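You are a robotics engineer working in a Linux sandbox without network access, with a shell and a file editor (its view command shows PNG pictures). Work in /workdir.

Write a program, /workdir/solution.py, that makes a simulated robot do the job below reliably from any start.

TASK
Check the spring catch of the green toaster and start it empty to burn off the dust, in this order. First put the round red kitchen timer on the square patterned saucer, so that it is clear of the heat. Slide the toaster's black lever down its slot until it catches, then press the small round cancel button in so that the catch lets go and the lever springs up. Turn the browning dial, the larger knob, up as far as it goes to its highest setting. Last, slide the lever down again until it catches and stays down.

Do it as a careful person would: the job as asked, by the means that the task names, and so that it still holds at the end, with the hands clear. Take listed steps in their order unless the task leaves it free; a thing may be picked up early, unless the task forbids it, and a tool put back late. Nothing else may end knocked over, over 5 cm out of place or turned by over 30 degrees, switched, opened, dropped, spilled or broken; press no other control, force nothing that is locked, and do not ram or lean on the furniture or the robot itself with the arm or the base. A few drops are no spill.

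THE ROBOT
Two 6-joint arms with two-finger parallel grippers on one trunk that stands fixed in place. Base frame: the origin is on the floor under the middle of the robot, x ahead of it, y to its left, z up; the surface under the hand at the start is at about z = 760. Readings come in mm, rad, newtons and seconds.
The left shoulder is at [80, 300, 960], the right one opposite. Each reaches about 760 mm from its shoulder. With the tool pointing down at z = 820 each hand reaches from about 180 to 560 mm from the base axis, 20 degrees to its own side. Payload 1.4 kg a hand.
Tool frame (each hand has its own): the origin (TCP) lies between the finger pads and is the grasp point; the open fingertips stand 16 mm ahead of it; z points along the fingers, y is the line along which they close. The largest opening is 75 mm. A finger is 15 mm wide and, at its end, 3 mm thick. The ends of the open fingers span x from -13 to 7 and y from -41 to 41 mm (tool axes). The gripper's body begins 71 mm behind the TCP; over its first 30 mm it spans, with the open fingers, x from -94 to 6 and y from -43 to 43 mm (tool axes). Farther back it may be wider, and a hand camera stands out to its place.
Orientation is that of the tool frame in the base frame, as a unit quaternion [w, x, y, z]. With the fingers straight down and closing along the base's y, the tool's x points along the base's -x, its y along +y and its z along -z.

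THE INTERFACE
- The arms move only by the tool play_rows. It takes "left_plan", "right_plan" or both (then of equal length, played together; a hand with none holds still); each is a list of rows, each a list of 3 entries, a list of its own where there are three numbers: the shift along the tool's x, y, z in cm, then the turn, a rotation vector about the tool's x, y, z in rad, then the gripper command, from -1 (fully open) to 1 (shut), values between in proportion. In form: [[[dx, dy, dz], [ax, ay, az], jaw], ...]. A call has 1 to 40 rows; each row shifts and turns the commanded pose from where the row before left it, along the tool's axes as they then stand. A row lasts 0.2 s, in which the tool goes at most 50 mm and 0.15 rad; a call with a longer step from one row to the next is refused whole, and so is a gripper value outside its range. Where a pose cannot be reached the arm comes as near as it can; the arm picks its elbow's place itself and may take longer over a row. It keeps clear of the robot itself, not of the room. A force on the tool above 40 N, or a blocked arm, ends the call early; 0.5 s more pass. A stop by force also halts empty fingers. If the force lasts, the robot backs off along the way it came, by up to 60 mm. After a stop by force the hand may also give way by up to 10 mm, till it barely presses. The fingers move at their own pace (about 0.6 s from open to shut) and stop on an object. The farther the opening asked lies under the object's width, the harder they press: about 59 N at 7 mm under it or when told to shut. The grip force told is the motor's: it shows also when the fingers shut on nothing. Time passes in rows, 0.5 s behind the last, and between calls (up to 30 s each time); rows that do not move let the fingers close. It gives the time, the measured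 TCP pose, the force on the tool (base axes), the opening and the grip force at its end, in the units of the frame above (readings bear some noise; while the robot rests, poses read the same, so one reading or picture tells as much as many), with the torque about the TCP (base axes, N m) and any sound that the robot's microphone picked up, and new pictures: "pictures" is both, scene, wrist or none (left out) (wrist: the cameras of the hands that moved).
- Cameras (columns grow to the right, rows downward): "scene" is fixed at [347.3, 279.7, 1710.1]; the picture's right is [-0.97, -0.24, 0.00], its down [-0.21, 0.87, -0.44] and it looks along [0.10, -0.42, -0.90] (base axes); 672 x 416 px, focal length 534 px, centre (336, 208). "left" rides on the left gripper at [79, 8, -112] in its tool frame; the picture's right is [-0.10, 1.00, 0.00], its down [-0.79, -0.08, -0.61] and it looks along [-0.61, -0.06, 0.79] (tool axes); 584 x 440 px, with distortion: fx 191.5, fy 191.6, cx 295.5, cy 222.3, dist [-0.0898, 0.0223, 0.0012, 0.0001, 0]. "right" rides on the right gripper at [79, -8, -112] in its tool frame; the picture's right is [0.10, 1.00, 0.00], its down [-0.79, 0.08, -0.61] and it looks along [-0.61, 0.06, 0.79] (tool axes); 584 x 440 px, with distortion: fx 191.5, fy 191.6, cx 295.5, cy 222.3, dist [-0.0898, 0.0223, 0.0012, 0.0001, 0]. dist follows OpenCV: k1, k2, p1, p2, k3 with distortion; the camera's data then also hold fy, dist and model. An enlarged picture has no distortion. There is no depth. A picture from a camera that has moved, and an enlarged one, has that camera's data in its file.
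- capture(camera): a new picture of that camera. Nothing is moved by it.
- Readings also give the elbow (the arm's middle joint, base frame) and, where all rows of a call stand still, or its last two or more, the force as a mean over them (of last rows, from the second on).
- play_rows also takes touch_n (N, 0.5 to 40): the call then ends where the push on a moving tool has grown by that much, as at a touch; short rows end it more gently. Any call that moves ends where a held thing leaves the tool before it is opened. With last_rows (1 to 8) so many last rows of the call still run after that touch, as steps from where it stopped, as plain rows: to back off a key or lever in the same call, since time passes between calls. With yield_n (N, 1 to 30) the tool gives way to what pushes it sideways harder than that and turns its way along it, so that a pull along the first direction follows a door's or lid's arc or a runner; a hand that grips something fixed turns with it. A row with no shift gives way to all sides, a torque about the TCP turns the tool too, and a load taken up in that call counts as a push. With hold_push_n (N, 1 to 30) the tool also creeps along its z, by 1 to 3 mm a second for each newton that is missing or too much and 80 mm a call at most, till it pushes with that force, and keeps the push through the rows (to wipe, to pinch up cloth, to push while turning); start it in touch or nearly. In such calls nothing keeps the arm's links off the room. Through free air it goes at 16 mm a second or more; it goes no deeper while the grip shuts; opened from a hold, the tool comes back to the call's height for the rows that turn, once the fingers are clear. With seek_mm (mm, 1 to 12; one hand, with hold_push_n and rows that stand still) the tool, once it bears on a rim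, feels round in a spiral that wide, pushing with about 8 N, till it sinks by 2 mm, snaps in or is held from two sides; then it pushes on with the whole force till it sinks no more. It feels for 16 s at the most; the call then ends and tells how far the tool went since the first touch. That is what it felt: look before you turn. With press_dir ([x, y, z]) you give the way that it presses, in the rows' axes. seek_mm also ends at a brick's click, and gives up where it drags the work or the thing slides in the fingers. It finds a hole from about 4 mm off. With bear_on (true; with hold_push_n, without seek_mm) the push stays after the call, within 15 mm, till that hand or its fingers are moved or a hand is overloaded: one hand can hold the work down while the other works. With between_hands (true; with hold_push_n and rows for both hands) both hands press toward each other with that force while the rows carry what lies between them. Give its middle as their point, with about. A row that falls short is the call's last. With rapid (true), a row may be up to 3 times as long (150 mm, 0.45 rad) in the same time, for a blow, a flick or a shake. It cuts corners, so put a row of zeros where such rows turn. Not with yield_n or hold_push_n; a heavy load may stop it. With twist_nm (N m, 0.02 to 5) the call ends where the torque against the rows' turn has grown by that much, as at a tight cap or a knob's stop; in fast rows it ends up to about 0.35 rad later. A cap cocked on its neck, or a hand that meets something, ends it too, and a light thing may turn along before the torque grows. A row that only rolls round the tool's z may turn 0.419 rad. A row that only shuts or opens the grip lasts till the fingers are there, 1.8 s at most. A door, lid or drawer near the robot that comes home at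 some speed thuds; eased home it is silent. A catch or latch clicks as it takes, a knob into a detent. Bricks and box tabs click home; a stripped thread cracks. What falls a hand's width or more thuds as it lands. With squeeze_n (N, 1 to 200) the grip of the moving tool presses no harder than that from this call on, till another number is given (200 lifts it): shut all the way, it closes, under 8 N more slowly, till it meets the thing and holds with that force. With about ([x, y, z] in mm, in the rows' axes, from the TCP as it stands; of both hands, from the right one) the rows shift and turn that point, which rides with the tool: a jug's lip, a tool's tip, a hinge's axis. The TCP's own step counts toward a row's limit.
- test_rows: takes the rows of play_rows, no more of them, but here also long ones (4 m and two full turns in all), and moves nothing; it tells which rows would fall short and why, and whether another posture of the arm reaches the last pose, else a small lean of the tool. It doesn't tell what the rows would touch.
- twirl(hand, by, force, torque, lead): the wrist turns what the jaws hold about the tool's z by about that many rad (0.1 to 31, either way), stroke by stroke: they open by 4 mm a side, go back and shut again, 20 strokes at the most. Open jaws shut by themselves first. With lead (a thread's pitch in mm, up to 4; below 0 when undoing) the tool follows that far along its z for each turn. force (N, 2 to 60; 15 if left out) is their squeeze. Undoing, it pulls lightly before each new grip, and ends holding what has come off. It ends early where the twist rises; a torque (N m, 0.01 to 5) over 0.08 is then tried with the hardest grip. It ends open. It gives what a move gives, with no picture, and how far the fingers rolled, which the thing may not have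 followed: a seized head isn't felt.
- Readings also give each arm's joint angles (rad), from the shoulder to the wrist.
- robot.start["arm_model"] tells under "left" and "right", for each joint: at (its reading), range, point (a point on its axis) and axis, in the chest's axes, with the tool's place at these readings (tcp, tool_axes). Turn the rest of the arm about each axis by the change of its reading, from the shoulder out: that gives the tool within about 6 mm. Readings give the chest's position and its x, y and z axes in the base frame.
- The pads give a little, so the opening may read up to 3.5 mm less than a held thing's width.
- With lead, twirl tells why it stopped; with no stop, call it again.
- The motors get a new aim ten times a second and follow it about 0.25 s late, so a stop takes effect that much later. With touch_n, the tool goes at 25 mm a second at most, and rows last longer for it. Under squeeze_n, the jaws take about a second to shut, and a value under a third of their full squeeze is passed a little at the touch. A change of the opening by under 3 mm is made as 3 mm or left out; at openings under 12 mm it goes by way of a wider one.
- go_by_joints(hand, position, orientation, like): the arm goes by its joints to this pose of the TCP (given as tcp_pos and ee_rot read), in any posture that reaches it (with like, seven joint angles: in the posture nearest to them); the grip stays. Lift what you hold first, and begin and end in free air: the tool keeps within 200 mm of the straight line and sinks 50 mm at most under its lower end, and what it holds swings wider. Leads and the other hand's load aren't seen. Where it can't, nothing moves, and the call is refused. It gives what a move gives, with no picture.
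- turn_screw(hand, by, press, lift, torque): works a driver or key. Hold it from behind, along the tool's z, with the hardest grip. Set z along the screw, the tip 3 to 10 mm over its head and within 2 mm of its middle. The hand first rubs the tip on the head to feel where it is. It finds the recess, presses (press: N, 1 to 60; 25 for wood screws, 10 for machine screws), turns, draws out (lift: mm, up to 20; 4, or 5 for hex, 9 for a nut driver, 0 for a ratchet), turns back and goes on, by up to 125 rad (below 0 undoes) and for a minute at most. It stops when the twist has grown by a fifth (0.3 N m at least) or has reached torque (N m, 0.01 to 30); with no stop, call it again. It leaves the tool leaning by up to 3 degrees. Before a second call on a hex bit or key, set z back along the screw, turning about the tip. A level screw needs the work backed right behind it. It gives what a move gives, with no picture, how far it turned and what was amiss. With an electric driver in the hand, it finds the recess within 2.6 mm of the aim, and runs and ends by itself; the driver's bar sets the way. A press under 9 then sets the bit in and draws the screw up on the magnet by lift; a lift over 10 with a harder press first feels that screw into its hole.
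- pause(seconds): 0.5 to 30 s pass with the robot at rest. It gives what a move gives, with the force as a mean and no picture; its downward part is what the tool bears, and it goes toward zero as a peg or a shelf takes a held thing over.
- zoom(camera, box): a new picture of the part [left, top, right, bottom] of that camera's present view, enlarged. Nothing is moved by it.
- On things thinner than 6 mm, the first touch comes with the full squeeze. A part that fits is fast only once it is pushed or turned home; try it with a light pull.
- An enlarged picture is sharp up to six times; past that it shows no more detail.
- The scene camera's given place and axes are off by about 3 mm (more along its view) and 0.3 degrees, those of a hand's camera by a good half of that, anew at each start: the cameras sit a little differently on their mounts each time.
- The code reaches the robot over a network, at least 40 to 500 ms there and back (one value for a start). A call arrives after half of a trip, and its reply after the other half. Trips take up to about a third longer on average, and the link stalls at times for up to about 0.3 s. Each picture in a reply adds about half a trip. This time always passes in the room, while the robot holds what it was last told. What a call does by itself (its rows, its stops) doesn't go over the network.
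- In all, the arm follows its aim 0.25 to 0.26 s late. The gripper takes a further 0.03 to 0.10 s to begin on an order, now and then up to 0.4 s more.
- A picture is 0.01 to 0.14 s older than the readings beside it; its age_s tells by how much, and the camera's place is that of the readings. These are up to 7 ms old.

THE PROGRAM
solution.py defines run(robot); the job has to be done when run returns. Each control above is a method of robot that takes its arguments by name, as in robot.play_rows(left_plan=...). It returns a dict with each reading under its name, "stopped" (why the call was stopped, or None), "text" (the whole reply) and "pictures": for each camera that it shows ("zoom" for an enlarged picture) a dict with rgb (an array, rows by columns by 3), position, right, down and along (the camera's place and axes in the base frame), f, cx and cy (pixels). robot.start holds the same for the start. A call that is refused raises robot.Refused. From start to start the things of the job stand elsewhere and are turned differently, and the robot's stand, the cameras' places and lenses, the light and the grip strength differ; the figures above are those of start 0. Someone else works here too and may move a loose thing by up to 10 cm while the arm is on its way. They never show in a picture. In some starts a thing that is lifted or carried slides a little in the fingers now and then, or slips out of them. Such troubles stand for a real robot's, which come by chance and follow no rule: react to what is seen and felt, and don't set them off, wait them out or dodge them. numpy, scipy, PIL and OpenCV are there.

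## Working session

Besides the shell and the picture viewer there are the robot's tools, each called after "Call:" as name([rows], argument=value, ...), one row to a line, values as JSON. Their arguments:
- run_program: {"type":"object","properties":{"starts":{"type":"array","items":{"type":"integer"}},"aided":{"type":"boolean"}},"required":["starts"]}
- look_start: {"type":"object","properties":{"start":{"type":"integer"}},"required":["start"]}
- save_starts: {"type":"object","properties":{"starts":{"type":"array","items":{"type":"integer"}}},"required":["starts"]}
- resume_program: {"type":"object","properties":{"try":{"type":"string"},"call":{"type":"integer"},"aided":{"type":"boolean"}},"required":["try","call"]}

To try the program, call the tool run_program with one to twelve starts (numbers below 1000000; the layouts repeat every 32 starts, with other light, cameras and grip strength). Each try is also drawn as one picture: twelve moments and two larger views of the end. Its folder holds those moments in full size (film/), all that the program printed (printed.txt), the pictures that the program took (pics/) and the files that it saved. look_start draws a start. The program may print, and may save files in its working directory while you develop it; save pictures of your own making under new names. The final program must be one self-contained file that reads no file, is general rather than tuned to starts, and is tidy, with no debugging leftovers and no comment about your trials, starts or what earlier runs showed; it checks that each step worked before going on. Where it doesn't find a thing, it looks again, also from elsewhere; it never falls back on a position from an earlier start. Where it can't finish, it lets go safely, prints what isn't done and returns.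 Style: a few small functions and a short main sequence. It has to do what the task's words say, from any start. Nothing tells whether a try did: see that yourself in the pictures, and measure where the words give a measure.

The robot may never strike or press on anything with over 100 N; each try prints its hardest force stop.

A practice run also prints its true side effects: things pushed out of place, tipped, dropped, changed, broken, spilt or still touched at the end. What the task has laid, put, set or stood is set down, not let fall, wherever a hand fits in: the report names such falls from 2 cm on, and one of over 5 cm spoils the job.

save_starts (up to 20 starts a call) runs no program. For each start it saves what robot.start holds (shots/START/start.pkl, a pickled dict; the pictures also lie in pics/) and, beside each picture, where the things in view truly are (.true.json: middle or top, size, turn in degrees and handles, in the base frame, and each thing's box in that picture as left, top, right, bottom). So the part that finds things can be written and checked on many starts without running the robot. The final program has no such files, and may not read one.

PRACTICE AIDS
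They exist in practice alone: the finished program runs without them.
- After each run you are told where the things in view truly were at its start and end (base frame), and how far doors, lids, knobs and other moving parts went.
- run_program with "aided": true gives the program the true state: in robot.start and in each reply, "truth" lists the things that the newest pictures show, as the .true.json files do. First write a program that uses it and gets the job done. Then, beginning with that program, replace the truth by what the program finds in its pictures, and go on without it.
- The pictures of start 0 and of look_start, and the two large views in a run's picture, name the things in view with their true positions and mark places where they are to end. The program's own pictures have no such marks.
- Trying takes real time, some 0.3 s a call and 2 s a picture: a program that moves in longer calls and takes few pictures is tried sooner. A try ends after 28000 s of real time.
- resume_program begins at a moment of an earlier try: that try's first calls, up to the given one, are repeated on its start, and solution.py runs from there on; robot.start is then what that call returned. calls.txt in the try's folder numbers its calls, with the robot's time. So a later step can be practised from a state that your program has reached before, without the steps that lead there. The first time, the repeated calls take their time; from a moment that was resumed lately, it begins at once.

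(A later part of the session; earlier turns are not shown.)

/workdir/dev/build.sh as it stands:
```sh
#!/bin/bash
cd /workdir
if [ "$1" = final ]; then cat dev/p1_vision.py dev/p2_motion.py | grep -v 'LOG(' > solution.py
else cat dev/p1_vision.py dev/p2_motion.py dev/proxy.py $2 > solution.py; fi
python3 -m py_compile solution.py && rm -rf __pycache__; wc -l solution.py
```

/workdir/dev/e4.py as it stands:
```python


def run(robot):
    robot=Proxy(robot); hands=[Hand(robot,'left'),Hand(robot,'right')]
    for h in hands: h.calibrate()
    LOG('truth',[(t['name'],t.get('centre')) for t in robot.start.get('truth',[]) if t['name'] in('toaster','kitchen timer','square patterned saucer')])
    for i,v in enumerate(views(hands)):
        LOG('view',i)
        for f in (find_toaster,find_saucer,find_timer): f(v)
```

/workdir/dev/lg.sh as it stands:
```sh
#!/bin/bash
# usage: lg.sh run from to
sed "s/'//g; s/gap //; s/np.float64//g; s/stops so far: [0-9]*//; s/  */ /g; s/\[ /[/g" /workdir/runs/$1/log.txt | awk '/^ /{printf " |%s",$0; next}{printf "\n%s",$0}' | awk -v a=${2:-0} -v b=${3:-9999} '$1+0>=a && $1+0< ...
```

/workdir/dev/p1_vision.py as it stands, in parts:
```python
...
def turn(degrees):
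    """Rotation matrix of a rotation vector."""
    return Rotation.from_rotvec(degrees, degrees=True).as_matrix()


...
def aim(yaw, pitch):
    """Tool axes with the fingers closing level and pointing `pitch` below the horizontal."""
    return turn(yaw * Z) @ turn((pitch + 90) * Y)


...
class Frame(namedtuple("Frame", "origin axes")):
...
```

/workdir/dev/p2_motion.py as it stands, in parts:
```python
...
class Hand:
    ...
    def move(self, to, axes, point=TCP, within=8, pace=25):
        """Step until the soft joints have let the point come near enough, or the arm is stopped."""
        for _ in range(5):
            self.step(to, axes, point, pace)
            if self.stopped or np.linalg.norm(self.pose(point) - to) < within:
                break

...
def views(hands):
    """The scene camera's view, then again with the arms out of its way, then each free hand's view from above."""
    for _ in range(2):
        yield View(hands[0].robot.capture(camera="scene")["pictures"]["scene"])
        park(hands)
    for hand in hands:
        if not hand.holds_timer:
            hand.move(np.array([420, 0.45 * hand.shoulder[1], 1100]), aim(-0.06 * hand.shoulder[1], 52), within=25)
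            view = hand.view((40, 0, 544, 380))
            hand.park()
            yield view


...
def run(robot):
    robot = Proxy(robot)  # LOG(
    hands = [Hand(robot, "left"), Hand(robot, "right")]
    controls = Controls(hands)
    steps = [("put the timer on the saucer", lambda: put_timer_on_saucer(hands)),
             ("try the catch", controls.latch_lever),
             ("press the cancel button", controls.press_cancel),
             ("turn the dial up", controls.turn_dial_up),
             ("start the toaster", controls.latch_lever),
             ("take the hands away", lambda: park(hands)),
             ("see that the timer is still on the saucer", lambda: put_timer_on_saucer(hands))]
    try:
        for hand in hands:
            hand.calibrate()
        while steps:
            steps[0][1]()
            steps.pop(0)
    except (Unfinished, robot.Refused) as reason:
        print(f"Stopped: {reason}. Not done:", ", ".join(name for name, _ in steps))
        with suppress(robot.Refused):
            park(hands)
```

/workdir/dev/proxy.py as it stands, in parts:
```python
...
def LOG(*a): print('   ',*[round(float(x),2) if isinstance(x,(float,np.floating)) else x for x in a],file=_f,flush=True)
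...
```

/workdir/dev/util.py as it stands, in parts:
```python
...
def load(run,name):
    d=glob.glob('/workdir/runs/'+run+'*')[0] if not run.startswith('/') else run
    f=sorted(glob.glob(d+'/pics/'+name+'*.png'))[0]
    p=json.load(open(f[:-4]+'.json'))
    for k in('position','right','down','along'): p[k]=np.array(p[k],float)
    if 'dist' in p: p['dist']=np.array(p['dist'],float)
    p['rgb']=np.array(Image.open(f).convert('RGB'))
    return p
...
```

```bash
cd /workdir && for s in 57 62 75; do dev/lg.sh 019_start$s 0 99 330; echo; done; ls runs/019_start57/pics; wc -l dev/p1_vision.py dev/p2_motion.py
```

```text
1 zoom left lev=-0.0 btn=-0.0 dial=100.0 T=[692.0, -80.0, 855.0] tim=[593.0, -80.0, 967.0] tilt=2 tdial=0.0 S=[590.0, 145.0, 768.0] | mount left [0.3 -1.5 2.9] {-1: (1.0), 1: (1.0)}
2 zoom right  | mount right [1.1 -1. -3. ] {-1: (1.0), 1: (1.0)} | truth [(kitchen timer, [593.0, -80.0, 967.0]), (square patterned saucer, [590.0, 145.0, 768.0]), (toaster, [692.0, -80.0, 855.0])]
3 capture scene  | view 0 | toaster 0.75 [690. -80. 950.] | saucer 0.92 [586. 146. 776.] | timer 0.86 [588. -80. 1002.]
4 capture scene  | view 1 | toaster 0.75 [690. -80. 950.] | saucer 0.92 [586. 146. 776.] | timer 0.86 [588. -80. 1002.]
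5 t5.5 l 11 [420.3 137.4 1095.8] F [4.4 -0.8 3.6] 75.0 e75  | lead [-3.3 -2. 2.7 -0.1 -0.8 0.1]
6 zoom left 
7 t6.8 l 1 [420.6 137.1 1096. ] F [1.4 -0.3 0.6] 75.0 e75  | lead [-3.2 -2.2 2.7 -0.2 -0.7 0.1]
8 t8.5 l 5 [382.8 147.8 1150.3] F [0.6 0.9 -4.1] 75.0 e64  | lead [-5.6 0.8 4.1 -0.1 -0.6 -0.1]
9 t11.8 l 13 [391.3 302.7 892.4] F [-2.4 -0.3 0.5] 75.0 e94  | lead [2.6 -0.3 -3.5 -0.4 -0.3 0.2] | view 2 | toaster 0.39 [720. -92. 950.] | saucer 0.82 [604. 144. 776.] | timer 0.44 [614. -96. 1002.]
10 t15.4 r 11 [420.7 -135.1 1094.4] F [4.8 1.1 2.2] 75.0 e75  | lead [-3.6 -0.8 4. 0. -0.8 -0. ]
11 zoom right 
12 t16.6 r 1 [420.6 -134.7 1094.8] F [1.4 -0.6 -1.7] 75.0 e75  | lead [-3.6 -0.7 3.7 0.1 -0.8 0. ]
13 t18.4 r 5 [382. -147.5 1150.5] F [0.1 -1.1 -2.7] 75.0 e64  | lead [-4.8 -1.1 3.9 0.1 -0.7 0. ]
14 t21.7 r 13 [394. -298.5 888.5] F [-0.4 0.7 0.5] 75.0 e94  | lead [1.8 -2. -0.8 0.1 0. -0.2] | view 3 | toaster 0.45 [466. 396. 950.] | saucer 0.9 [584. 138. 776.] | timer 0.72 [590. -80. 1002.]


1 zoom left lev=-0.0 btn=-0.0 dial=100.0 T=[692.0, -80.0, 855.0] tim=[593.0, -80.0, 967.0] tilt=2 tdial=0.0 S=[604.0, 138.0, 768.0] | mount left [-2.6 0. 2.8] {-1: (1.0), 1: (1.0)}
2 zoom right  | mount right [0.5 -0.1 -0.8] {-1: (1.0), 1: (1.0)} | truth [(kitchen timer, [593.0, -80.0, 967.0]), (square patterned saucer, [604.0, 138.0, 768.0]), (toaster, [692.0, -80.0, 855.0])]
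3 capture scene  | view 0 | toaster 0.77 [694. -78. 950.] | saucer 0.87 [606. 138. 776.] | timer 0.84 [594. -78. 1002.]
4 capture scene  | view 1 | toaster 0.77 [694. -78. 950.] | saucer 0.87 [606. 138. 776.] | timer 0.84 [594. -78. 1002.]
5 t4.4 l 11 [420.9 136.5 1093.4] F [2.4 -0.7 0. ] 75.0 e75  | lead [-4.9 -1.4 4.6 -0.2 -1. 0.1]
6 zoom left 
7 t5.3 l 1 [420.8 136.1 1093.7] F [1.2 -0.4 -0.6] 75.0 e75  | lead [-4.2 -0.7 4.6 -0.2 -0.9 -0. ]
8 t6.8 l 5 [382.4 146.9 1149.5] F [0.1 1.1 -3.5] 75.0 e64  | lead [-5.6 1.2 4.8 -0.3 -0.8 -0.1]
9 t10.0 l 13 [394.5 299.3 892.1] F [-2.5 -0.4 1.3] 75.0 e94  | lead [2.3 1.6 -3.3 -0.4 0.4 -0.1] | view 2 | toaster 0.34 [696. -114. 950.] | saucer 0.74 [620. 122. 776.] | timer 0.6 [594. -108. 1002.]
10 t13.4 r 11 [419.6 -135.8 1094.6] F [5.4 1.7 2.9] 75.0 e75  | lead [-3.5 0.2 3.4 0.1 -1. -0.1]
11 zoom right 
12 t14.3 r 1 [419.6 -135.7 1094.6] F [1.7 0.8 0.2] 75.0 e75  | lead [-3.5 0.1 3.4 0.1 -1. -0.1]
13 t15.9 r 5 [382.8 -146.4 1152.7] F [0.2 -1.1 -3.2] 75.0 e62  | lead [-4.9 -1.9 2.2 0.2 -0.5 0.2]
14 t19.0 r 13 [395.9 -300.9 888.9] F [-0.3 1.1 2.2] 75.0 e94  | lead [0.9 0.7 -3.1 0.4 0.5 -0.2] | view 3 | toaster 0.4 [706. -92. 950.] | saucer 0.62 [628. 140. 776.] | timer 0.58 [606. -84. 1002.]


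1 zoom left lev=-0.0 btn=-0.0 dial=100.0 T=[692.0, -80.0, 855.0] tim=[593.0, -80.0, 967.0] tilt=2 tdial=0.0 S=[651.0, 148.0, 768.0] | mount left [0.8 -1. 3.2] {-1: (1.0), 1: (1.0)}
2 zoom right  | mount right [2.2 -1.4 -0.9] {-1: (1.0), 1: (1.0)} | truth [(kitchen timer, [593.0, -80.0, 967.0]), (square patterned saucer, [651.0, 148.0, 768.0]), (toaster, [692.0, -80.0, 855.0])]
3 capture scene  | view 0 | toaster 0.81 [698. -86. 950.] | saucer 0.92 [656. 142. 776.] | timer 0.91 [598. -86. 1002.]
4 capture scene  | view 1 | toaster 0.81 [698. -86. 950.] | saucer 0.92 [656. 142. 776.] | timer 0.91 [598. -86. 1002.]
5 t4.5 l 11 [420.7 136.8 1091.7] F [-0.6 0.8 -4. ] 74.9 e75  | lead [-6.2 0. 5.3 0. -1.5 0.1]
6 zoom left 
7 t5.3 l 1 [420.7 136.7 1091.8] F [1.4 1.8 -2.4] 74.9 e75  | lead [-6.2 0.1 5.2 0. -1.5 0.1]
8 t6.9 l 5 [383.2 148.3 1150.7] F [0.4 0.9 -3.9] 74.9 e63  | lead [-6.7 0.5 3.5 -0.1 -1.1 -0. ]
9 t10.0 l 13 [391.4 298.1 888.9] F [-6.7 -0.7 -1. ] 74.9 e95  | lead [3. 2.1 -2.2 -0.1 -0.1 -0.2] | view 2 | toaster 0.33 [736. -160. 950.] | saucer 0.48 [714. 118. 776.] | timer 0.43 [692. -202. 1002.]
10 t13.4 r 11 [420. -136.6 1095.6] F [3.3 2.2 1.6] 74.9 e75  | lead [-2.7 1.8 3.1 0.2 -0.7 0. ]
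11 zoom right 
12 t14.3 r 1 [419.8 -136.1 1095.5] F [0.7 0.4 0.6] 74.9 e75  | lead [-2.5 1.3 3.2 0.2 -0.7 0. ]
13 t15.8 r 5 [383.7 -148. 1151. ] F [-2.5 -1.5 -6.1] 74.9 e63  | lead [-6.3 0.5 3.6 0.4 -0.5 0.2]
14 t19.0 r 13 [392.2 -298.8 891. ] F [-4. 0.3 0.4] 74.9 e94  | lead [0.7 -0.6 -3.9 0.4 0.2 0.1] | view 3 | toaster 0.36 [650. -82. 950.] | saucer 0.52 [612. 124. 776.] | timer 0.77 [568. -86. 1002.]

000_left.json
000_left.png
000_right.json
000_right.png
000_scene.json
000_scene.png
001_zoom.json
001_zoom.png
002_zoom.json
002_zoom.png
003_scene.json
003_scene.png
004_scene.json
004_scene.png
006_zoom.json
006_zoom.png
013_zoom.json
013_zoom.png
  211 dev/p1_vision.py
  380 dev/p2_motion.py
  591 total
```

```bash
cd /workdir && python3 - <<'E'
from PIL import Image
ims=[Image.open(f'runs/019_start{s}/pics/{n}_zoom.png').convert('RGB') for s in (57,75) for n in ('006','013')]
w,h=ims[0].size; print(w,h)
o=Image.new('RGB',(2*w,2*h))
for i,m in enumerate(ims): o.paste(m,((i%2)*w,(i//2)*h))
o.save('/tmp/o.png')
E
cat runs/019_start57/pics/006_zoom.json
```

```text
584 443
{"position": [299.0, 185.4, 1138.8], "right": [0.3821, 0.9225, 0.0554], "down": [0.2191, -0.1487, 0.9643], "along": [0.8978, -0.3563, -0.2589], "f": 201.8, "cx": 296.0, "cy": 260.7, "age_s": 0.103}
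```

View /tmp/o.png

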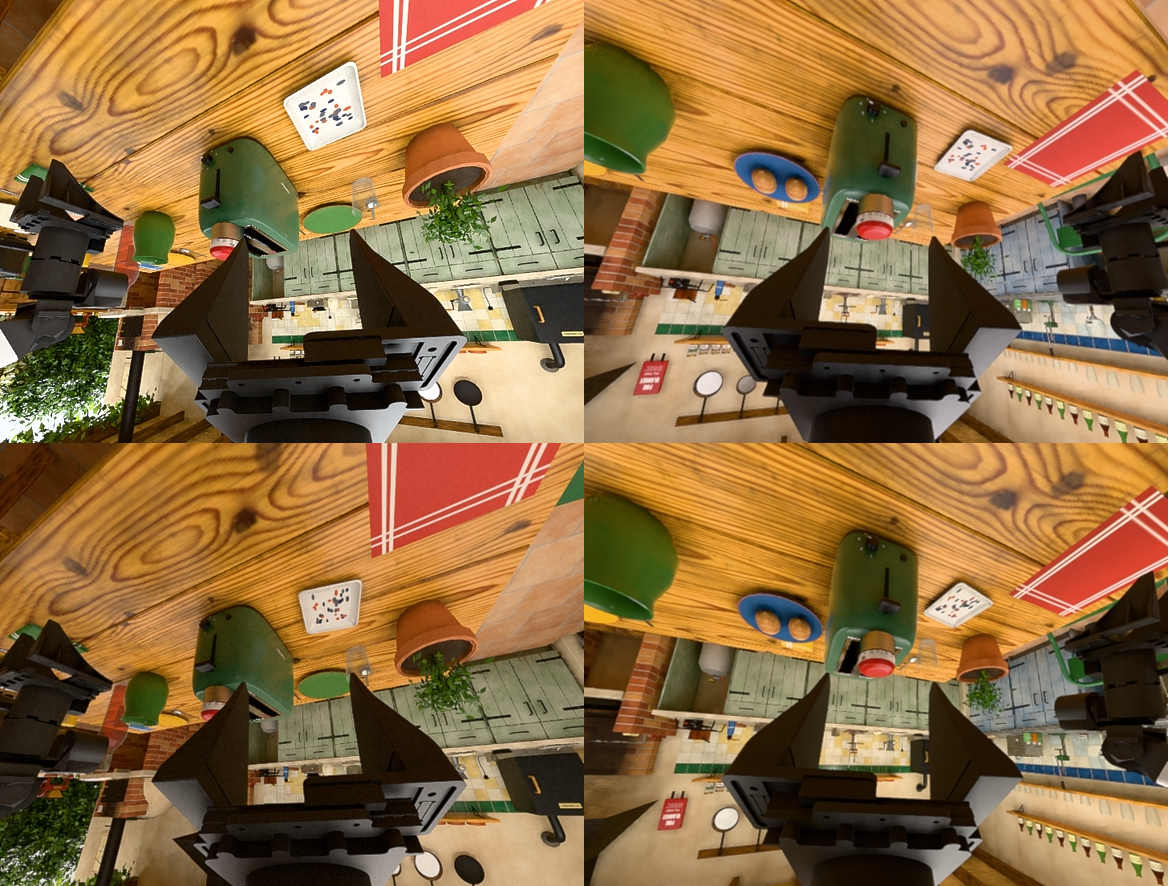

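```bash
cd /workdir && python3 - <<'E'
import pickle,numpy as np
s=pickle.load(open('shots/0/start.pkl','rb'))
m=s['arm_model']['left']
print(m if not isinstance(m,dict) else {k:(v if k!='joints' else None) for k,v in m.items()})
for j in (m['joints'] if 'joints' in m else []): print(j)
E
ls dev
```

```text
{'at': [0.00471, 0.4653, 0.0, 1.62333, 1.04859, 1.57115, -0.00576], 'range': [[-2.58309, 3.01942], [-1.53589, 2.05949], [0.0, 0.0], [0.03491, 3.05433], [-1.53589, 1.53589], [0.03491, 3.10669], [-2.05949, 2.05949]], 'point': [[60.0, 300.0, -40.9], [80.0, 299.9, 0.0], [80.0, 299.9, 0.0], [198.5, 299.3, 235.9], [441.0, 298.2, 166.8], [480.9, 298.0, 93.0], [441.5, 298.2, 57.5]], 'axis': [[0.0, 0.0, -1.0], [0.0048, 1.0, 0.0], [0.0, 0.0, 0.0], [0.0048, 1.0, 0.0], [0.0048, 1.0, 0.0], [1.0, -0.0048, 0.0044], [-0.0044, -0.0004, 1.0]], 'slides': [False, False, False, False, False, False, False], 'tcp': [398.1, 298.7, -73.7], 'tool_axes': [[-0.9999, 0.0105, -0.0044], [0.0105, 0.9999, 0.0004], [0.0044, 0.0004, -1.0]]}
a.png
an.py
build.sh
core0.py
e1.py
e2.py
e3.py
e4.py
exp.py
head.py
lg.sh
m0.png
m1.png
m2.png
m3.png
mont.py
p1_vision.py
p1_vision_v014.py
p2_motion.py
p2_motion_v014.py
proxy.py
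s1.py
s2.py
s3.py
s4.py
s5.py
s6.py
s7.py
s8.py
show.py
t1.py
t2.py
t3.py
t4.py
t5.py
t6.py
t7.py
tab.py
util.py
vis.py
```

```bash
cd /workdir && python3 - <<'E'
p='dev/p2_motion.py'; s=open(p).read()
a='''            hand.move(np.array([420, 0.45 * hand.shoulder[1], 1100]), aim(-0.06 * hand.shoulder[1], 52), within=25)
'''
b='''            side = np.sign(hand.shoulder[1])
            hand.move(np.array([470, 50 * side, 1120]), aim(-27 * side, 52) @ turn(105 * side * Z), within=25)
'''
assert a in s; open(p,'w').write(s.replace(a,b))
E
dev/build.sh dev dev/e4.py
```

```text
621 solution.py
```

Call:
run_program(starts=[57,75], aided=true)

```text
start 57: the program ran to its end; ended at 31 s after 14 calls; force stops 0; side effects: none; picture: runs/020_start57/film.png
truly, at the start (base frame, mm): kitchen timer middle [593.0, -80.0, 967.0], turned 91.0 degrees; square patterned saucer middle [590.0, 145.0, 768.0], turned -87.0 degrees; toaster lever middle [661.0, -80.0, 886.0], slid to -0.0 (shut 0.0, open 76.0); toaster cancel button middle [555.0, -50.0, 798.0], slid to -0.0 (shut 0.0, open 2.0); toaster browning dial middle [552.0, -110.0, 798.0], turned to 100.0 degrees (shut 0.0, open 250.0); red napkin middle [470.0, 350.0, 760.0], its own corners [[580.0, 240.0, 760.0], [580.0, 460.0, 760.0], [360.0, 460.0, 760.0], [360.0, 240.0, 760.0]], 100% lying open; green napkin middle [471.0, -551.0, 762.0], its own corners [[524.0, -605.0, 760.0], [525.0, -604.0, 761.0], [524.0, -603.0, 761.0], [521.0, -605.0, 762.0]], 26% lying open; dial middle [592.0, -81.0, 997.0], turned to 0.0 degrees (shut 0.0, open 355.0); toaster middle [692.0, -80.0, 855.0], turned -90.0 degrees; pot of thyme middle [770.0, 340.0, 896.0], turned 77.0 degrees; water jug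 middle [708.0, -523.0, 840.0], turned -70.0 degrees; table fork middle [481.0, -700.0, 761.0], turned 0.0 degrees
truly, at the end (base frame, mm): kitchen timer middle [593.0, -80.0, 967.0], turned 91.0 degrees; square patterned saucer middle [590.0, 145.0, 768.0], turned -87.0 degrees; toaster lever middle [661.0, -80.0, 886.0], slid to -0.0 (shut 0.0, open 76.0); toaster cancel button middle [555.0, -50.0, 798.0], slid to -0.0 (shut 0.0, open 2.0); toaster browning dial middle [552.0, -110.0, 798.0], turned to 100.0 degrees (shut 0.0, open 250.0); red napkin middle [470.0, 350.0, 760.0], its own corners [[580.0, 240.0, 760.0], [580.0, 460.0, 760.0], [360.0, 460.0, 760.0], [360.0, 240.0, 760.0]], 100% lying open; green napkin middle [471.0, -551.0, 762.0], its own corners [[524.0, -605.0, 760.0], [525.0, -604.0, 761.0], [524.0, -603.0, 761.0], [521.0, -605.0, 762.0]], 26% lying open; dial middle [592.0, -81.0, 997.0], turned to 0.0 degrees (shut 0.0, open 355.0); water jug middle [708.0, -523.0, 840.0], turned -70.0 degrees; toaster middle [692.0, -80.0, 855.0], turned -90.0 degrees; pot of thyme middle [770.0, 340.0, 896.0], turned 77.0 degrees; table fork middle [481.0, -700.0, 761.0], turned 0.0 degrees
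truly, parts that move: toaster lever slides from 0 (shut) to 76 (open) mm: -0 at the start, -0 to -0 on the way, -0 at the end; toaster cancel button slides from 0 (shut) to 2 (open) mm: -0 at the start, -0 to -0 on the way, -0 at the end; toaster browning dial turns from 0 (shut) to 250 (open) degrees: 100 at the start, 100 to 100 on the way, 100 at the end; dial turns from 0 (shut) to 355 (open) degrees: 0 at the start, 0 to 0 on the way, 0 at the end

start 75: the program ran to its end; ended at 28 s after 14 calls; force stops 0; side effects: none; picture: runs/020_start75/film.png
truly, at the start (base frame, mm): kitchen timer middle [593.0, -80.0, 967.0], turned 91.0 degrees; square patterned saucer middle [651.0, 148.0, 768.0], turned -10.0 degrees; toaster lever middle [661.0, -80.0, 886.0], slid to -0.0 (shut 0.0, open 76.0); toaster cancel button middle [555.0, -50.0, 798.0], slid to -0.0 (shut 0.0, open 2.0); toaster browning dial middle [552.0, -110.0, 798.0], turned to 100.0 degrees (shut 0.0, open 250.0); red napkin middle [470.0, 350.0, 760.0], its own corners [[580.0, 240.0, 760.0], [580.0, 460.0, 760.0], [360.0, 460.0, 760.0], [360.0, 240.0, 760.0]], 100% lying open; green napkin middle [471.0, -551.0, 762.0], its own corners [[524.0, -605.0, 760.0], [525.0, -604.0, 761.0], [524.0, -603.0, 761.0], [521.0, -605.0, 762.0]], 26% lying open; dial middle [592.0, -81.0, 997.0], turned to 0.0 degrees (shut 0.0, open 355.0); toaster middle [692.0, -80.0, 855.0], turned -90.0 degrees; water jug middle [708.0, -523.0, 840.0], turned -70.0 degrees; pot of thyme middle [770.0, 340.0, 896.0], turned 77.0 degrees; table fork middle [481.0, -700.0, 761.0], turned 0.0 degrees
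truly, at the end (base frame, mm): kitchen timer middle [593.0, -80.0, 967.0], turned 91.0 degrees; square patterned saucer middle [651.0, 148.0, 768.0], turned -10.0 degrees; toaster lever middle [661.0, -80.0, 886.0], slid to -0.0 (shut 0.0, open 76.0); toaster cancel button middle [555.0, -50.0, 798.0], slid to -0.0 (shut 0.0, open 2.0); toaster browning dial middle [552.0, -110.0, 798.0], turned to 100.0 degrees (shut 0.0, open 250.0); red napkin middle [470.0, 350.0, 760.0], its own corners [[580.0, 240.0, 760.0], [580.0, 460.0, 760.0], [360.0, 460.0, 760.0], [360.0, 240.0, 760.0]], 100% lying open; green napkin middle [471.0, -551.0, 762.0], its own corners [[524.0, -605.0, 760.0], [525.0, -604.0, 761.0], [524.0, -603.0, 761.0], [521.0, -605.0, 762.0]], 26% lying open; dial middle [592.0, -81.0, 997.0], turned to 0.0 degrees (shut 0.0, open 355.0); toaster middle [692.0, -80.0, 855.0], turned -90.0 degrees; water jug middle [708.0, -523.0, 840.0], turned -70.0 degrees; pot of thyme middle [770.0, 340.0, 896.0], turned 77.0 degrees; table fork middle [481.0, -700.0, 761.0], turned 0.0 degrees
truly, parts that move: toaster lever slides from 0 (shut) to 76 (open) mm: -0 at the start, -0 to -0 on the way, -0 at the end; toaster cancel button slides from 0 (shut) to 2 (open) mm: -0 at the start, -0 to -0 on the way, -0 at the end; toaster browning dial turns from 0 (shut) to 250 (open) degrees: 100 at the start, 100 to 100 on the way, 100 at the end; dial turns from 0 (shut) to 355 (open) degrees: 0 at the start, 0 to 0 on the way, 0 at the end
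```

```bash
cd /workdir && for s in 57 75; do dev/lg.sh 020_start$s 4 99 300; echo; done; python3 - <<'E'
from PIL import Image
import glob
ims=[Image.open(f).convert('RGB') for s in (57,75) for f in sorted(glob.glob(f'runs/020_start{s}/pics/*_zoom.png'))[2:]]
w,h=ims[0].size; print(w,h)
o=Image.new('RGB',(2*w,2*h))
for i,m in enumerate(ims): o.paste(m,((i%2)*w,(i//2)*h))
o.save('/tmp/o.png')
E
```

```text
4 capture scene  | view 1 | toaster 0.75 [690. -80. 950.] | saucer 0.92 [586. 146. 776.] | timer 0.86 [588. -80. 1002.]
5 t8.0 l 23 [471.9 54.1 1122.1] F [-5.4 5. -4.9] 75.0 e66  | lead [-0.9 -2.8 -1.4 0.2 -0.4 0.7]
6 zoom left 
7 t9.3 l 1 [471.9 54. 1122.3] F [-4. 3.2 -3.9] 75.0 e66  | lead [-0.9 -2.7 -1.6 0.2 -0.4 0.7]
8 t11.1 l 5 [435.2 67.9 1168.6] F [5. -3.7 2.3] 75.0 e56  | lead [-6.9 2. 3.8 -0.8 0.4 -0. ]
9 t16.4 l 23 [389.5 308. 894.2] F [-2.6 0. 1.3] 75.0 e94  | lead [0.7 1.4 -5.1 0.2 0.2 -0.5] | view 2 | toaster 0.56 [720. -90. 950.] | saucer 0.85 [600. 140. 776.] | timer 0.6 [604. -92. 1002.]
10 t22.3 r 23 [469.9 -53. 1121.7] F [0.5 -0.3 0.1] 75.0 e66  | lead [0.9 1.6 -1.2 -0.1 -0.4 -0.5]
11 zoom right 
12 t23.6 r 1 [469.9 -52.8 1121.7] F [-2.1 -2.5 -2.3] 75.0 e66  | lead [0.9 1.6 -1.3 -0.1 -0.4 -0.4]
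13 t25.3 r 5 [433.8 -67.2 1167.4] F [0.1 -0.9 -2.7] 75.0 e57  | lead [-5.2 -2.9 5.2 0.9 0.3 0.3]
14 t30.6 r 23 [393.2 -304.8 895.4] F [0.2 1.3 1. ] 75.0 e93  | lead [0.3 -2.7 -6. -0.3 0.6 0.5] | view 3 | toaster 0.47 [698. -78. 950.] | saucer 0.9 [590. 144. 776.] | timer 0.79 [596. -80. 1002.]

4 capture scene  | view 1 | toaster 0.81 [698. -86. 950.] | saucer 0.92 [656. 142. 776.] | timer 0.91 [598. -86. 1002.]
5 t6.7 l 23 [470.8 52.9 1122.4] F [0.9 -1.2 0.4] 74.9 e66  | lead [1.3 -1.7 -0.8 0.4 -0.6 0.4]
6 zoom left 
7 t7.5 l 1 [470.8 52.8 1122.3] F [-0.7 2.8 -1.7] 74.9 e66  | lead [1.3 -1.6 -0.7 0.4 -0.6 0.4]
8 t9.1 l 5 [433.2 68.9 1167.3] F [-1.3 2.5 -6. ] 74.9 e58  | lead [-4.6 1.7 5.3 -0.8 0.2 -0.2]
9 t14.2 l 23 [392. 304.1 892.4] F [-4.7 -0.5 0.3] 74.9 e94  | lead [2.1 0.7 -3.5 -0. 0.5 -0.4] | view 2 | toaster 0.38 [796. -152. 950.] | saucer 0.53 [690. 114. 776.] | timer 0.5 [614. -148. 1002.]
10 t20.2 r 23 [469.8 -52.1 1121.8] F [0.9 1.8 -0.4] 74.9 e66  | lead [1.6 1.4 -0.7 -0.3 -0.4 -0.4]
11 zoom right 
12 t21.0 r 1 [469.5 -51.3 1121.9] F [-1.9 -1.3 -1.7] 74.9 e66  | lead [1.9 0.6 -0.8 -0.3 -0.4 -0.4]
13 t22.6 r 5 [434. -66.9 1168.8] F [-0.6 -1.1 -4.4] 74.9 e57  | lead [-4.9 -2.4 4.4 0.5 0.4 0.3]
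14 t27.7 r 23 [389.7 -304.5 892.7] F [-3. 0.7 0.4] 74.9 e94  | lead [1.3 -2.4 -4.2 -0.5 0.3 0.5] | view 3 | toaster 0.47 [686. -80. 950.] | saucer 0.64 [634. 132. 776.] | timer 0.82 [596. -82. 1002.]

584 443
```

View /tmp/o.png

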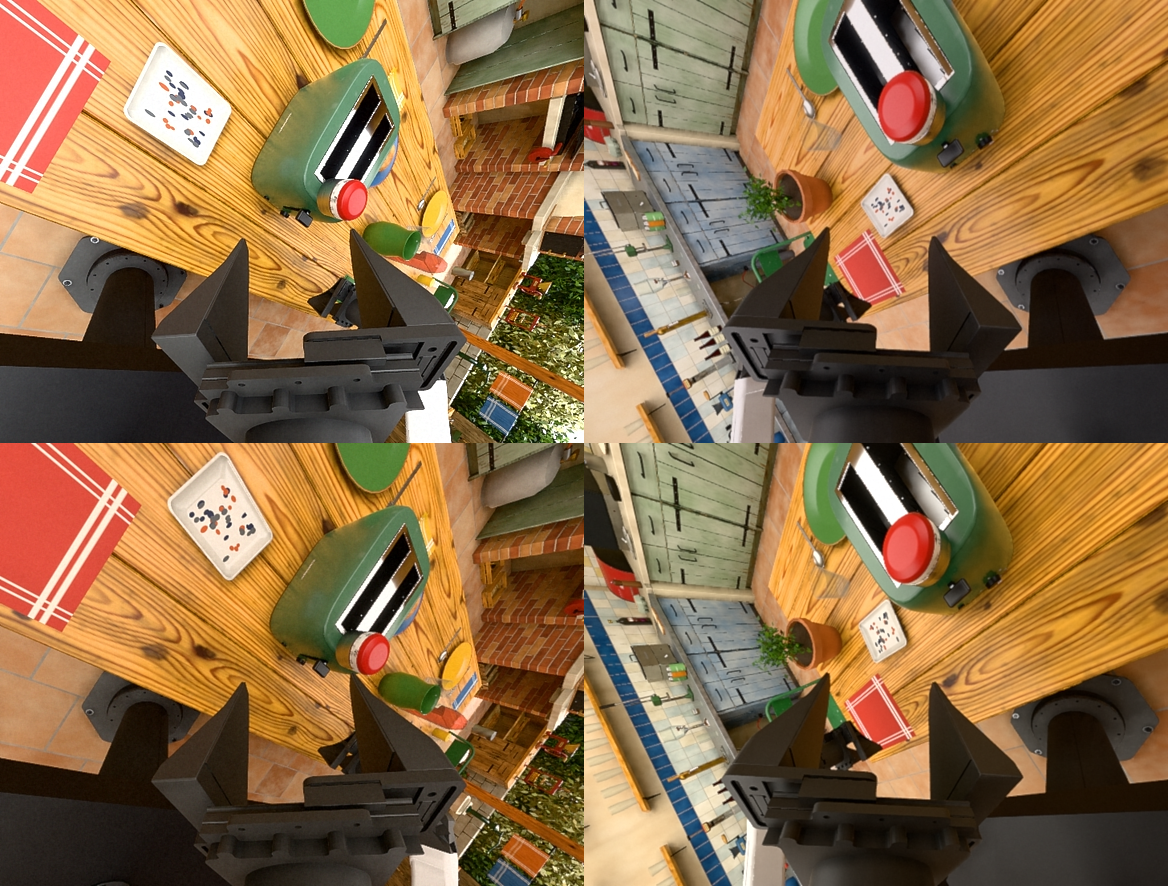

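```bash
cd /workdir && sed -i 's/hands = \[Hand(robot, "left"), Hand(robot, "right")\]/hands = [Hand(robot, "right"), Hand(robot, "left")]/' dev/p2_motion.py && cat > dev/e5.py <<'E'


_run=run
def run(robot):
    rng=np.random.default_rng(int(robot.start['pictures']['scene']['rgb'].sum()))
    def fake(name,off):
        f=globals()[name]; n=[0]
        def g(view):
            r=f(view); n[0]+=1
            if n[0]>1 or r is None: return r
            LOG('FAKE',name,off)
            return r+off if name=='find_timer' else Frame(r.origin+off,turn(rng.uniform(-15,15)*Z)@r.axes)
        g.__name__=name; globals()[name]=g
    def vec(a,b):
        t=np.radians(rng.uniform(a,b)); return rng.uniform(35,100)*np.array([np.cos(t),np.sin(t),0])
    fake('find_timer',vec(60,300)); fake('find_saucer',vec(10,190)); fake('find_toaster',vec(80,280)*.8)
    _run(robot)
E
dev/build.sh dev dev/e5.py
```

```text
629 solution.py
```

Call:
run_program(starts=[56,58,59,60,61,63], aided=true)

```text
start 56: the program ran to its end; ended at 173 s after 156 calls; force stops 0; side effects: none; picture: runs/021_start56/film.png
truly, at the start (base frame, mm): kitchen timer middle [593.0, -130.0, 967.0], turned 91.0 degrees; square patterned saucer middle [504.0, 80.0, 768.0], turned -34.0 degrees; toaster lever middle [661.0, -130.0, 886.0], slid to -0.0 (shut 0.0, open 76.0); toaster cancel button middle [555.0, -100.0, 798.0], slid to -0.0 (shut 0.0, open 2.0); toaster browning dial middle [552.0, -160.0, 798.0], turned to 100.0 degrees (shut 0.0, open 250.0); red napkin middle [470.0, 300.0, 760.0], its own corners [[580.0, 190.0, 760.0], [580.0, 410.0, 760.0], [360.0, 410.0, 760.0], [360.0, 190.0, 760.0]], 100% lying open; dial middle [592.0, -131.0, 997.0], turned to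 0.0 degrees (shut 0.0, open 355.0); green napkin middle [471.0, -601.0, 762.0], its own corners [[524.0, -655.0, 760.0], [525.0, -654.0, 761.0], [524.0, -653.0, 761.0], [521.0, -655.0, 762.0]], 26% lying open; toaster middle [692.0, -130.0, 855.0], turned -90.0 degrees; pot of thyme middle [770.0, 290.0, 896.0], turned 77.0 degrees; water jug middle [708.0, -573.0, 840.0], turned -70.0 degrees
truly, at the end (base frame, mm): kitchen timer middle [507.0, 75.0, 781.0], turned 104.0 degrees; square patterned saucer middle [504.0, 80.0, 768.0], turned -34.0 degrees; toaster lever middle [661.0, -130.0, 811.0], slid to 75.4 (shut 0.0, open 76.0); toaster cancel button middle [555.0, -99.0, 798.0], slid to -0.0 (shut 0.0, open 2.0); toaster browning dial middle [551.0, -159.0, 798.0], turned to 250.0 degrees (shut 0.0, open 250.0); red napkin middle [470.0, 300.0, 760.0], its own corners [[580.0, 190.0, 760.0], [580.0, 410.0, 760.0], [360.0, 410.0, 760.0], [360.0, 190.0, 760.0]], 100% lying open; dial middle [507.0, 75.0, 812.0], turned to 0.0 degrees (shut 0.0, open 355.0); green napkin middle [471.0, -601.0, 762.0], its own corners [[524.0, -655.0, 760.0], [525.0, -654.0, 761.0], [524.0, -653.0, 761.0], [521.0, -655.0, 762.0]], 26% lying open; toaster middle [692.0, -130.0, 855.0], turned -90.0 degrees; pot of thyme middle [770.0, 290.0, 896.0], turned 77.0 degrees; water jug middle [708.0, -573.0, 840.0], turned -70.0 degrees
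truly, parts that move: toaster lever slides from 0 (shut) to 76 (open) mm: -0 at the start, -0 to 76 on the way, 75.4 at the end; toaster cancel button slides from 0 (shut) to 2 (open) mm: -0 at the start, -0 to 1.3 on the way, -0 at the end; toaster browning dial turns from 0 (shut) to 250 (open) degrees: 100 at the start, 100 to 250 on the way, 250 at the end; dial turns from 0 (shut) to 355 (open) degrees: 0 at the start, 0 to 0 on the way, 0 at the end

start 58: the program ran to its end; ended at 213 s after 175 calls; force stops 0; side effects: none; picture: runs/021_start58/film.png
truly, at the start (base frame, mm): kitchen timer middle [593.0, -130.0, 967.0], turned 91.0 degrees; square patterned saucer middle [592.0, 57.0, 768.0], turned 139.0 degrees; toaster lever middle [661.0, -130.0, 886.0], slid to -0.0 (shut 0.0, open 76.0); toaster cancel button middle [555.0, -100.0, 798.0], slid to -0.0 (shut 0.0, open 2.0); toaster browning dial middle [552.0, -160.0, 798.0], turned to 100.0 degrees (shut 0.0, open 250.0); red napkin middle [470.0, 300.0, 760.0], its own corners [[580.0, 190.0, 760.0], [580.0, 410.0, 760.0], [360.0, 410.0, 760.0], [360.0, 190.0, 760.0]], 100% lying open; dial middle [592.0, -131.0, 997.0], turned to 0.0 degrees (shut 0.0, open 355.0); green napkin middle [471.0, -601.0, 762.0], its own corners [[524.0, -655.0, 760.0], [525.0, -654.0, 761.0], [524.0, -653.0, 761.0], [521.0, -655.0, 762.0]], 26% lying open; toaster middle [692.0, -130.0, 855.0], turned -90.0 degrees; pot of thyme middle [770.0, 290.0, 896.0], turned 77.0 degrees; water jug middle [708.0, -573.0, 840.0], turned -70.0 degrees
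truly, at the end (base frame, mm): kitchen timer middle [596.0, 58.0, 781.0], turned 109.0 degrees; square patterned saucer middle [592.0, 57.0, 768.0], turned 139.0 degrees; toaster lever middle [661.0, -130.0, 811.0], slid to 75.4 (shut 0.0, open 76.0); toaster cancel button middle [555.0, -100.0, 798.0], slid to -0.0 (shut 0.0, open 2.0); toaster browning dial middle [551.0, -160.0, 798.0], turned to 250.0 degrees (shut 0.0, open 250.0); red napkin middle [470.0, 300.0, 760.0], its own corners [[580.0, 190.0, 760.0], [580.0, 410.0, 760.0], [360.0, 410.0, 760.0], [360.0, 190.0, 760.0]], 100% lying open; dial middle [596.0, 58.0, 812.0], turned to 0.1 degrees (shut 0.0, open 355.0); green napkin middle [471.0, -601.0, 762.0], its own corners [[524.0, -655.0, 760.0], [525.0, -654.0, 761.0], [524.0, -653.0, 761.0], [521.0, -655.0, 762.0]], 26% lying open; toaster middle [692.0, -130.0, 855.0], turned -90.0 degrees; pot of thyme middle [770.0, 290.0, 896.0], turned 77.0 degrees; water jug middle [708.0, -573.0, 840.0], turned -70.0 degrees
truly, parts that move: toaster lever slides from 0 (shut) to 76 (open) mm: -0 at the start, -0 to 75.9 on the way, 75.4 at the end; toaster cancel button slides from 0 (shut) to 2 (open) mm: -0 at the start, -0 to 0.4 on the way, -0 at the end; toaster browning dial turns from 0 (shut) to 250 (open) degrees: 100 at the start, 100 to 250 on the way, 250 at the end; dial turns from 0 (shut) to 355 (open) degrees: 0 at the start, 0 to 0.1 on the way, 0.1 at the end

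start 59: the program ran to its end; ended at 200 s after 172 calls; force stops 2, the hardest at 70 N; side effects: timer was dropped, not set down; kitchen timer was let fall 6 cm into its place; picture: runs/021_start59/film.png
truly, at the start (base frame, mm): kitchen timer middle [593.0, -130.0, 967.0], turned 91.0 degrees; square patterned saucer middle [664.0, 90.0, 768.0], turned -100.0 degrees; toaster lever middle [661.0, -130.0, 886.0], slid to -0.0 (shut 0.0, open 76.0); toaster cancel button middle [555.0, -100.0, 798.0], slid to -0.0 (shut 0.0, open 2.0); toaster browning dial middle [552.0, -160.0, 798.0], turned to 100.0 degrees (shut 0.0, open 250.0); red napkin middle [470.0, 300.0, 760.0], its own corners [[580.0, 190.0, 760.0], [580.0, 410.0, 760.0], [360.0, 410.0, 760.0], [360.0, 190.0, 760.0]], 100% lying open; dial middle [592.0, -131.0, 997.0], turned to 0.0 degrees (shut 0.0, open 355.0); green napkin middle [471.0, -601.0, 762.0], its own corners [[524.0, -655.0, 760.0], [525.0, -654.0, 761.0], [524.0, -653.0, 761.0], [521.0, -655.0, 762.0]], 26% lying open; toaster middle [692.0, -130.0, 855.0], turned -90.0 degrees; pot of thyme middle [770.0, 290.0, 896.0], turned 77.0 degrees; water jug middle [708.0, -573.0, 840.0], turned -70.0 degrees
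truly, at the end (base frame, mm): kitchen timer middle [704.0, 76.0, 781.0], turned 124.0 degrees; square patterned saucer middle [708.0, 70.0, 768.0], turned -111.0 degrees; toaster lever middle [660.0, -131.0, 811.0], slid to 75.4 (shut 0.0, open 76.0); toaster cancel button middle [555.0, -101.0, 798.0], slid to -0.0 (shut 0.0, open 2.0); toaster browning dial middle [551.0, -161.0, 798.0], turned to 250.0 degrees (shut 0.0, open 250.0); red napkin middle [470.0, 300.0, 760.0], its own corners [[580.0, 190.0, 760.0], [580.0, 410.0, 760.0], [360.0, 410.0, 760.0], [360.0, 190.0, 760.0]], 100% lying open; toaster middle [692.0, -130.0, 855.0], turned -90.0 degrees; green napkin middle [471.0, -601.0, 762.0], its own corners [[524.0, -655.0, 760.0], [525.0, -654.0, 761.0], [524.0, -653.0, 761.0], [521.0, -655.0, 762.0]], 26% lying open; pot of thyme middle [770.0, 290.0, 896.0], turned 77.0 degrees; water jug middle [708.0, -573.0, 840.0], turned -70.0 degrees; dial middle [704.0, 76.0, 812.0], turned to 0.2 degrees (shut 0.0, open 355.0)
truly, parts that move: toaster lever slides from 0 (shut) to 76 (open) mm: -0 at the start, -0 to 75.8 on the way, 75.4 at the end; toaster cancel button slides from 0 (shut) to 2 (open) mm: -0 at the start, -0 to 0.6 on the way, -0 at the end; toaster browning dial turns from 0 (shut) to 250 (open) degrees: 100 at the start, 100 to 250 on the way, 250 at the end; dial turns from 0 (shut) to 355 (open) degrees: 0 at the start, 0 to 0.2 on the way, 0.2 at the end

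start 60: the program ran to its end; ended at 189 s after 165 calls; force stops 0; side effects: none; picture: runs/021_start60/film.png
truly, at the start (base frame, mm): kitchen timer middle [593.0, -130.0, 967.0], turned 91.0 degrees; square patterned saucer middle [574.0, 61.0, 768.0], turned 116.0 degrees; toaster lever middle [661.0, -130.0, 886.0], slid to -0.0 (shut 0.0, open 76.0); toaster cancel button middle [555.0, -100.0, 798.0], slid to -0.0 (shut 0.0, open 2.0); toaster browning dial middle [552.0, -160.0, 798.0], turned to 100.0 degrees (shut 0.0, open 250.0); red napkin middle [470.0, 300.0, 760.0], its own corners [[580.0, 190.0, 760.0], [580.0, 410.0, 760.0], [360.0, 410.0, 760.0], [360.0, 190.0, 760.0]], 100% lying open; dial middle [592.0, -131.0, 997.0], turned to 0.0 degrees (shut 0.0, open 355.0); green napkin middle [471.0, -601.0, 762.0], its own corners [[524.0, -655.0, 760.0], [525.0, -654.0, 761.0], [524.0, -653.0, 761.0], [521.0, -655.0, 762.0]], 26% lying open; toaster middle [692.0, -130.0, 855.0], turned -90.0 degrees; pot of thyme middle [770.0, 290.0, 896.0], turned 77.0 degrees; water jug middle [708.0, -573.0, 840.0], turned -70.0 degrees
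truly, at the end (base frame, mm): kitchen timer middle [572.0, 63.0, 781.0], turned 104.0 degrees; square patterned saucer middle [574.0, 61.0, 768.0], turned 116.0 degrees; toaster lever middle [661.0, -129.0, 811.0], slid to 75.4 (shut 0.0, open 76.0); toaster cancel button middle [555.0, -99.0, 798.0], slid to -0.0 (shut 0.0, open 2.0); toaster browning dial middle [551.0, -159.0, 798.0], turned to 250.0 degrees (shut 0.0, open 250.0); red napkin middle [470.0, 300.0, 760.0], its own corners [[580.0, 190.0, 760.0], [580.0, 410.0, 760.0], [360.0, 410.0, 760.0], [360.0, 190.0, 760.0]], 100% lying open; dial middle [572.0, 63.0, 812.0], turned to 0.0 degrees (shut 0.0, open 355.0); green napkin middle [471.0, -601.0, 762.0], its own corners [[524.0, -655.0, 760.0], [525.0, -654.0, 761.0], [524.0, -653.0, 761.0], [521.0, -655.0, 762.0]], 26% lying open; toaster middle [692.0, -130.0, 855.0], turned -90.0 degrees; pot of thyme middle [770.0, 290.0, 896.0], turned 77.0 degrees; water jug middle [708.0, -573.0, 840.0], turned -70.0 degrees
truly, parts that move: toaster lever slides from 0 (shut) to 76 (open) mm: -0 at the start, -0 to 76 on the way, 75.4 at the end; toaster cancel button slides from 0 (shut) to 2 (open) mm: -0 at the start, -0 to 0.6 on the way, -0 at the end; toaster browning dial turns from 0 (shut) to 250 (open) degrees: 100 at the start, 100 to 250 on the way, 250 at the end; dial turns from 0 (shut) to 355 (open) degrees: 0 at the start, 0 to 0 on the way, 0 at the end

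start 61: the program ran to its end; ended at 240 s after 184 calls; force stops 1, the hardest at 63 N; side effects: none; picture: runs/021_start61/film.png
truly, at the start (base frame, mm): kitchen timer middle [593.0, -130.0, 967.0], turned 91.0 degrees; square patterned saucer middle [493.0, 74.0, 768.0], turned -78.0 degrees; toaster lever middle [661.0, -130.0, 886.0], slid to -0.0 (shut 0.0, open 76.0); toaster cancel button middle [555.0, -100.0, 798.0], slid to -0.0 (shut 0.0, open 2.0); toaster browning dial middle [552.0, -160.0, 798.0], turned to 100.0 degrees (shut 0.0, open 250.0); red napkin middle [470.0, 300.0, 760.0], its own corners [[580.0, 190.0, 760.0], [580.0, 410.0, 760.0], [360.0, 410.0, 760.0], [360.0, 190.0, 760.0]], 100% lying open; dial middle [592.0, -131.0, 997.0], turned to 0.0 degrees (shut 0.0, open 355.0); green napkin middle [471.0, -601.0, 762.0], its own corners [[524.0, -655.0, 760.0], [525.0, -654.0, 761.0], [524.0, -653.0, 761.0], [521.0, -655.0, 762.0]], 26% lying open; toaster middle [692.0, -130.0, 855.0], turned -90.0 degrees; pot of thyme middle [770.0, 290.0, 896.0], turned 77.0 degrees; water jug middle [708.0, -573.0, 840.0], turned -70.0 degrees
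truly, at the end (base frame, mm): kitchen timer middle [492.0, 74.0, 781.0], turned 110.0 degrees; square patterned saucer middle [493.0, 74.0, 768.0], turned -78.0 degrees; toaster lever middle [661.0, -130.0, 811.0], slid to 75.4 (shut 0.0, open 76.0); toaster cancel button middle [555.0, -100.0, 798.0], slid to -0.0 (shut 0.0, open 2.0); toaster browning dial middle [551.0, -160.0, 798.0], turned to 250.0 degrees (shut 0.0, open 250.0); red napkin middle [470.0, 300.0, 760.0], its own corners [[580.0, 190.0, 760.0], [580.0, 410.0, 760.0], [360.0, 410.0, 760.0], [360.0, 190.0, 760.0]], 100% lying open; dial middle [492.0, 74.0, 812.0], turned to 0.0 degrees (shut 0.0, open 355.0); green napkin middle [471.0, -601.0, 762.0], its own corners [[524.0, -655.0, 760.0], [525.0, -654.0, 761.0], [524.0, -653.0, 761.0], [521.0, -655.0, 762.0]], 26% lying open; toaster middle [692.0, -130.0, 855.0], turned -90.0 degrees; pot of thyme middle [770.0, 290.0, 896.0], turned 77.0 degrees; water jug middle [708.0, -573.0, 840.0], turned -70.0 degrees
truly, parts that move: toaster lever slides from 0 (shut) to 76 (open) mm: -0 at the start, -0 to 75.9 on the way, 75.4 at the end; toaster cancel button slides from 0 (shut) to 2 (open) mm: -0 at the start, -0 to 0.8 on the way, -0 at the end; toaster browning dial turns from 0 (shut) to 250 (open) degrees: 100 at the start, 100 to 250 on the way, 250 at the end; dial turns from 0 (shut) to 355 (open) degrees: 0 at the start, 0 to 0 on the way, 0 at the end

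start 63: the program ran to its end; ended at 227 s after 172 calls; force stops 0; side effects: none; picture: runs/021_start63/film.png
truly, at the start (base frame, mm): kitchen timer middle [593.0, -130.0, 967.0], turned 91.0 degrees; square patterned saucer middle [593.0, 116.0, 768.0], turned -179.0 degrees; toaster lever middle [661.0, -130.0, 886.0], slid to -0.0 (shut 0.0, open 76.0); toaster cancel button middle [555.0, -100.0, 798.0], slid to -0.0 (shut 0.0, open 2.0); toaster browning dial middle [552.0, -160.0, 798.0], turned to 100.0 degrees (shut 0.0, open 250.0); red napkin middle [470.0, 300.0, 760.0], its own corners [[580.0, 190.0, 760.0], [580.0, 410.0, 760.0], [360.0, 410.0, 760.0], [360.0, 190.0, 760.0]], 100% lying open; dial middle [592.0, -131.0, 997.0], turned to 0.0 degrees (shut 0.0, open 355.0); green napkin middle [471.0, -601.0, 762.0], its own corners [[524.0, -655.0, 760.0], [525.0, -654.0, 761.0], [524.0, -653.0, 761.0], [521.0, -655.0, 762.0]], 26% lying open; toaster middle [692.0, -130.0, 855.0], turned -90.0 degrees; pot of thyme middle [770.0, 290.0, 896.0], turned 77.0 degrees; water jug middle [708.0, -573.0, 840.0], turned -70.0 degrees
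truly, at the end (base frame, mm): kitchen timer middle [594.0, 116.0, 781.0], turned 111.0 degrees; square patterned saucer middle [593.0, 116.0, 768.0], turned -179.0 degrees; toaster lever middle [661.0, -129.0, 811.0], slid to 75.4 (shut 0.0, open 76.0); toaster cancel button middle [555.0, -99.0, 798.0], slid to -0.0 (shut 0.0, open 2.0); toaster browning dial middle [551.0, -158.0, 798.0], turned to 250.0 degrees (shut 0.0, open 250.0); red napkin middle [470.0, 300.0, 760.0], its own corners [[580.0, 190.0, 760.0], [580.0, 410.0, 760.0], [360.0, 410.0, 760.0], [360.0, 190.0, 760.0]], 100% lying open; dial middle [594.0, 116.0, 812.0], turned to 0.0 degrees (shut 0.0, open 355.0); green napkin middle [471.0, -601.0, 762.0], its own corners [[524.0, -655.0, 760.0], [525.0, -654.0, 761.0], [524.0, -653.0, 761.0], [521.0, -655.0, 762.0]], 26% lying open; toaster middle [692.0, -129.0, 855.0], turned -90.0 degrees; pot of thyme middle [770.0, 290.0, 896.0], turned 77.0 degrees; water jug middle [708.0, -573.0, 840.0], turned -70.0 degrees
truly, parts that move: toaster lever slides from 0 (shut) to 76 (open) mm: -0 at the start, -0 to 76 on the way, 75.4 at the end; toaster cancel button slides from 0 (shut) to 2 (open) mm: -0 at the start, -0 to 0.6 on the way, -0 at the end; toaster browning dial turns from 0 (shut) to 250 (open) degrees: 100 at the start, 99.9 to 250 on the way, 250 at the end; dial turns from 0 (shut) to 355 (open) degrees: 0 at the start, 0 to 0 on the way, 0 at the end
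```

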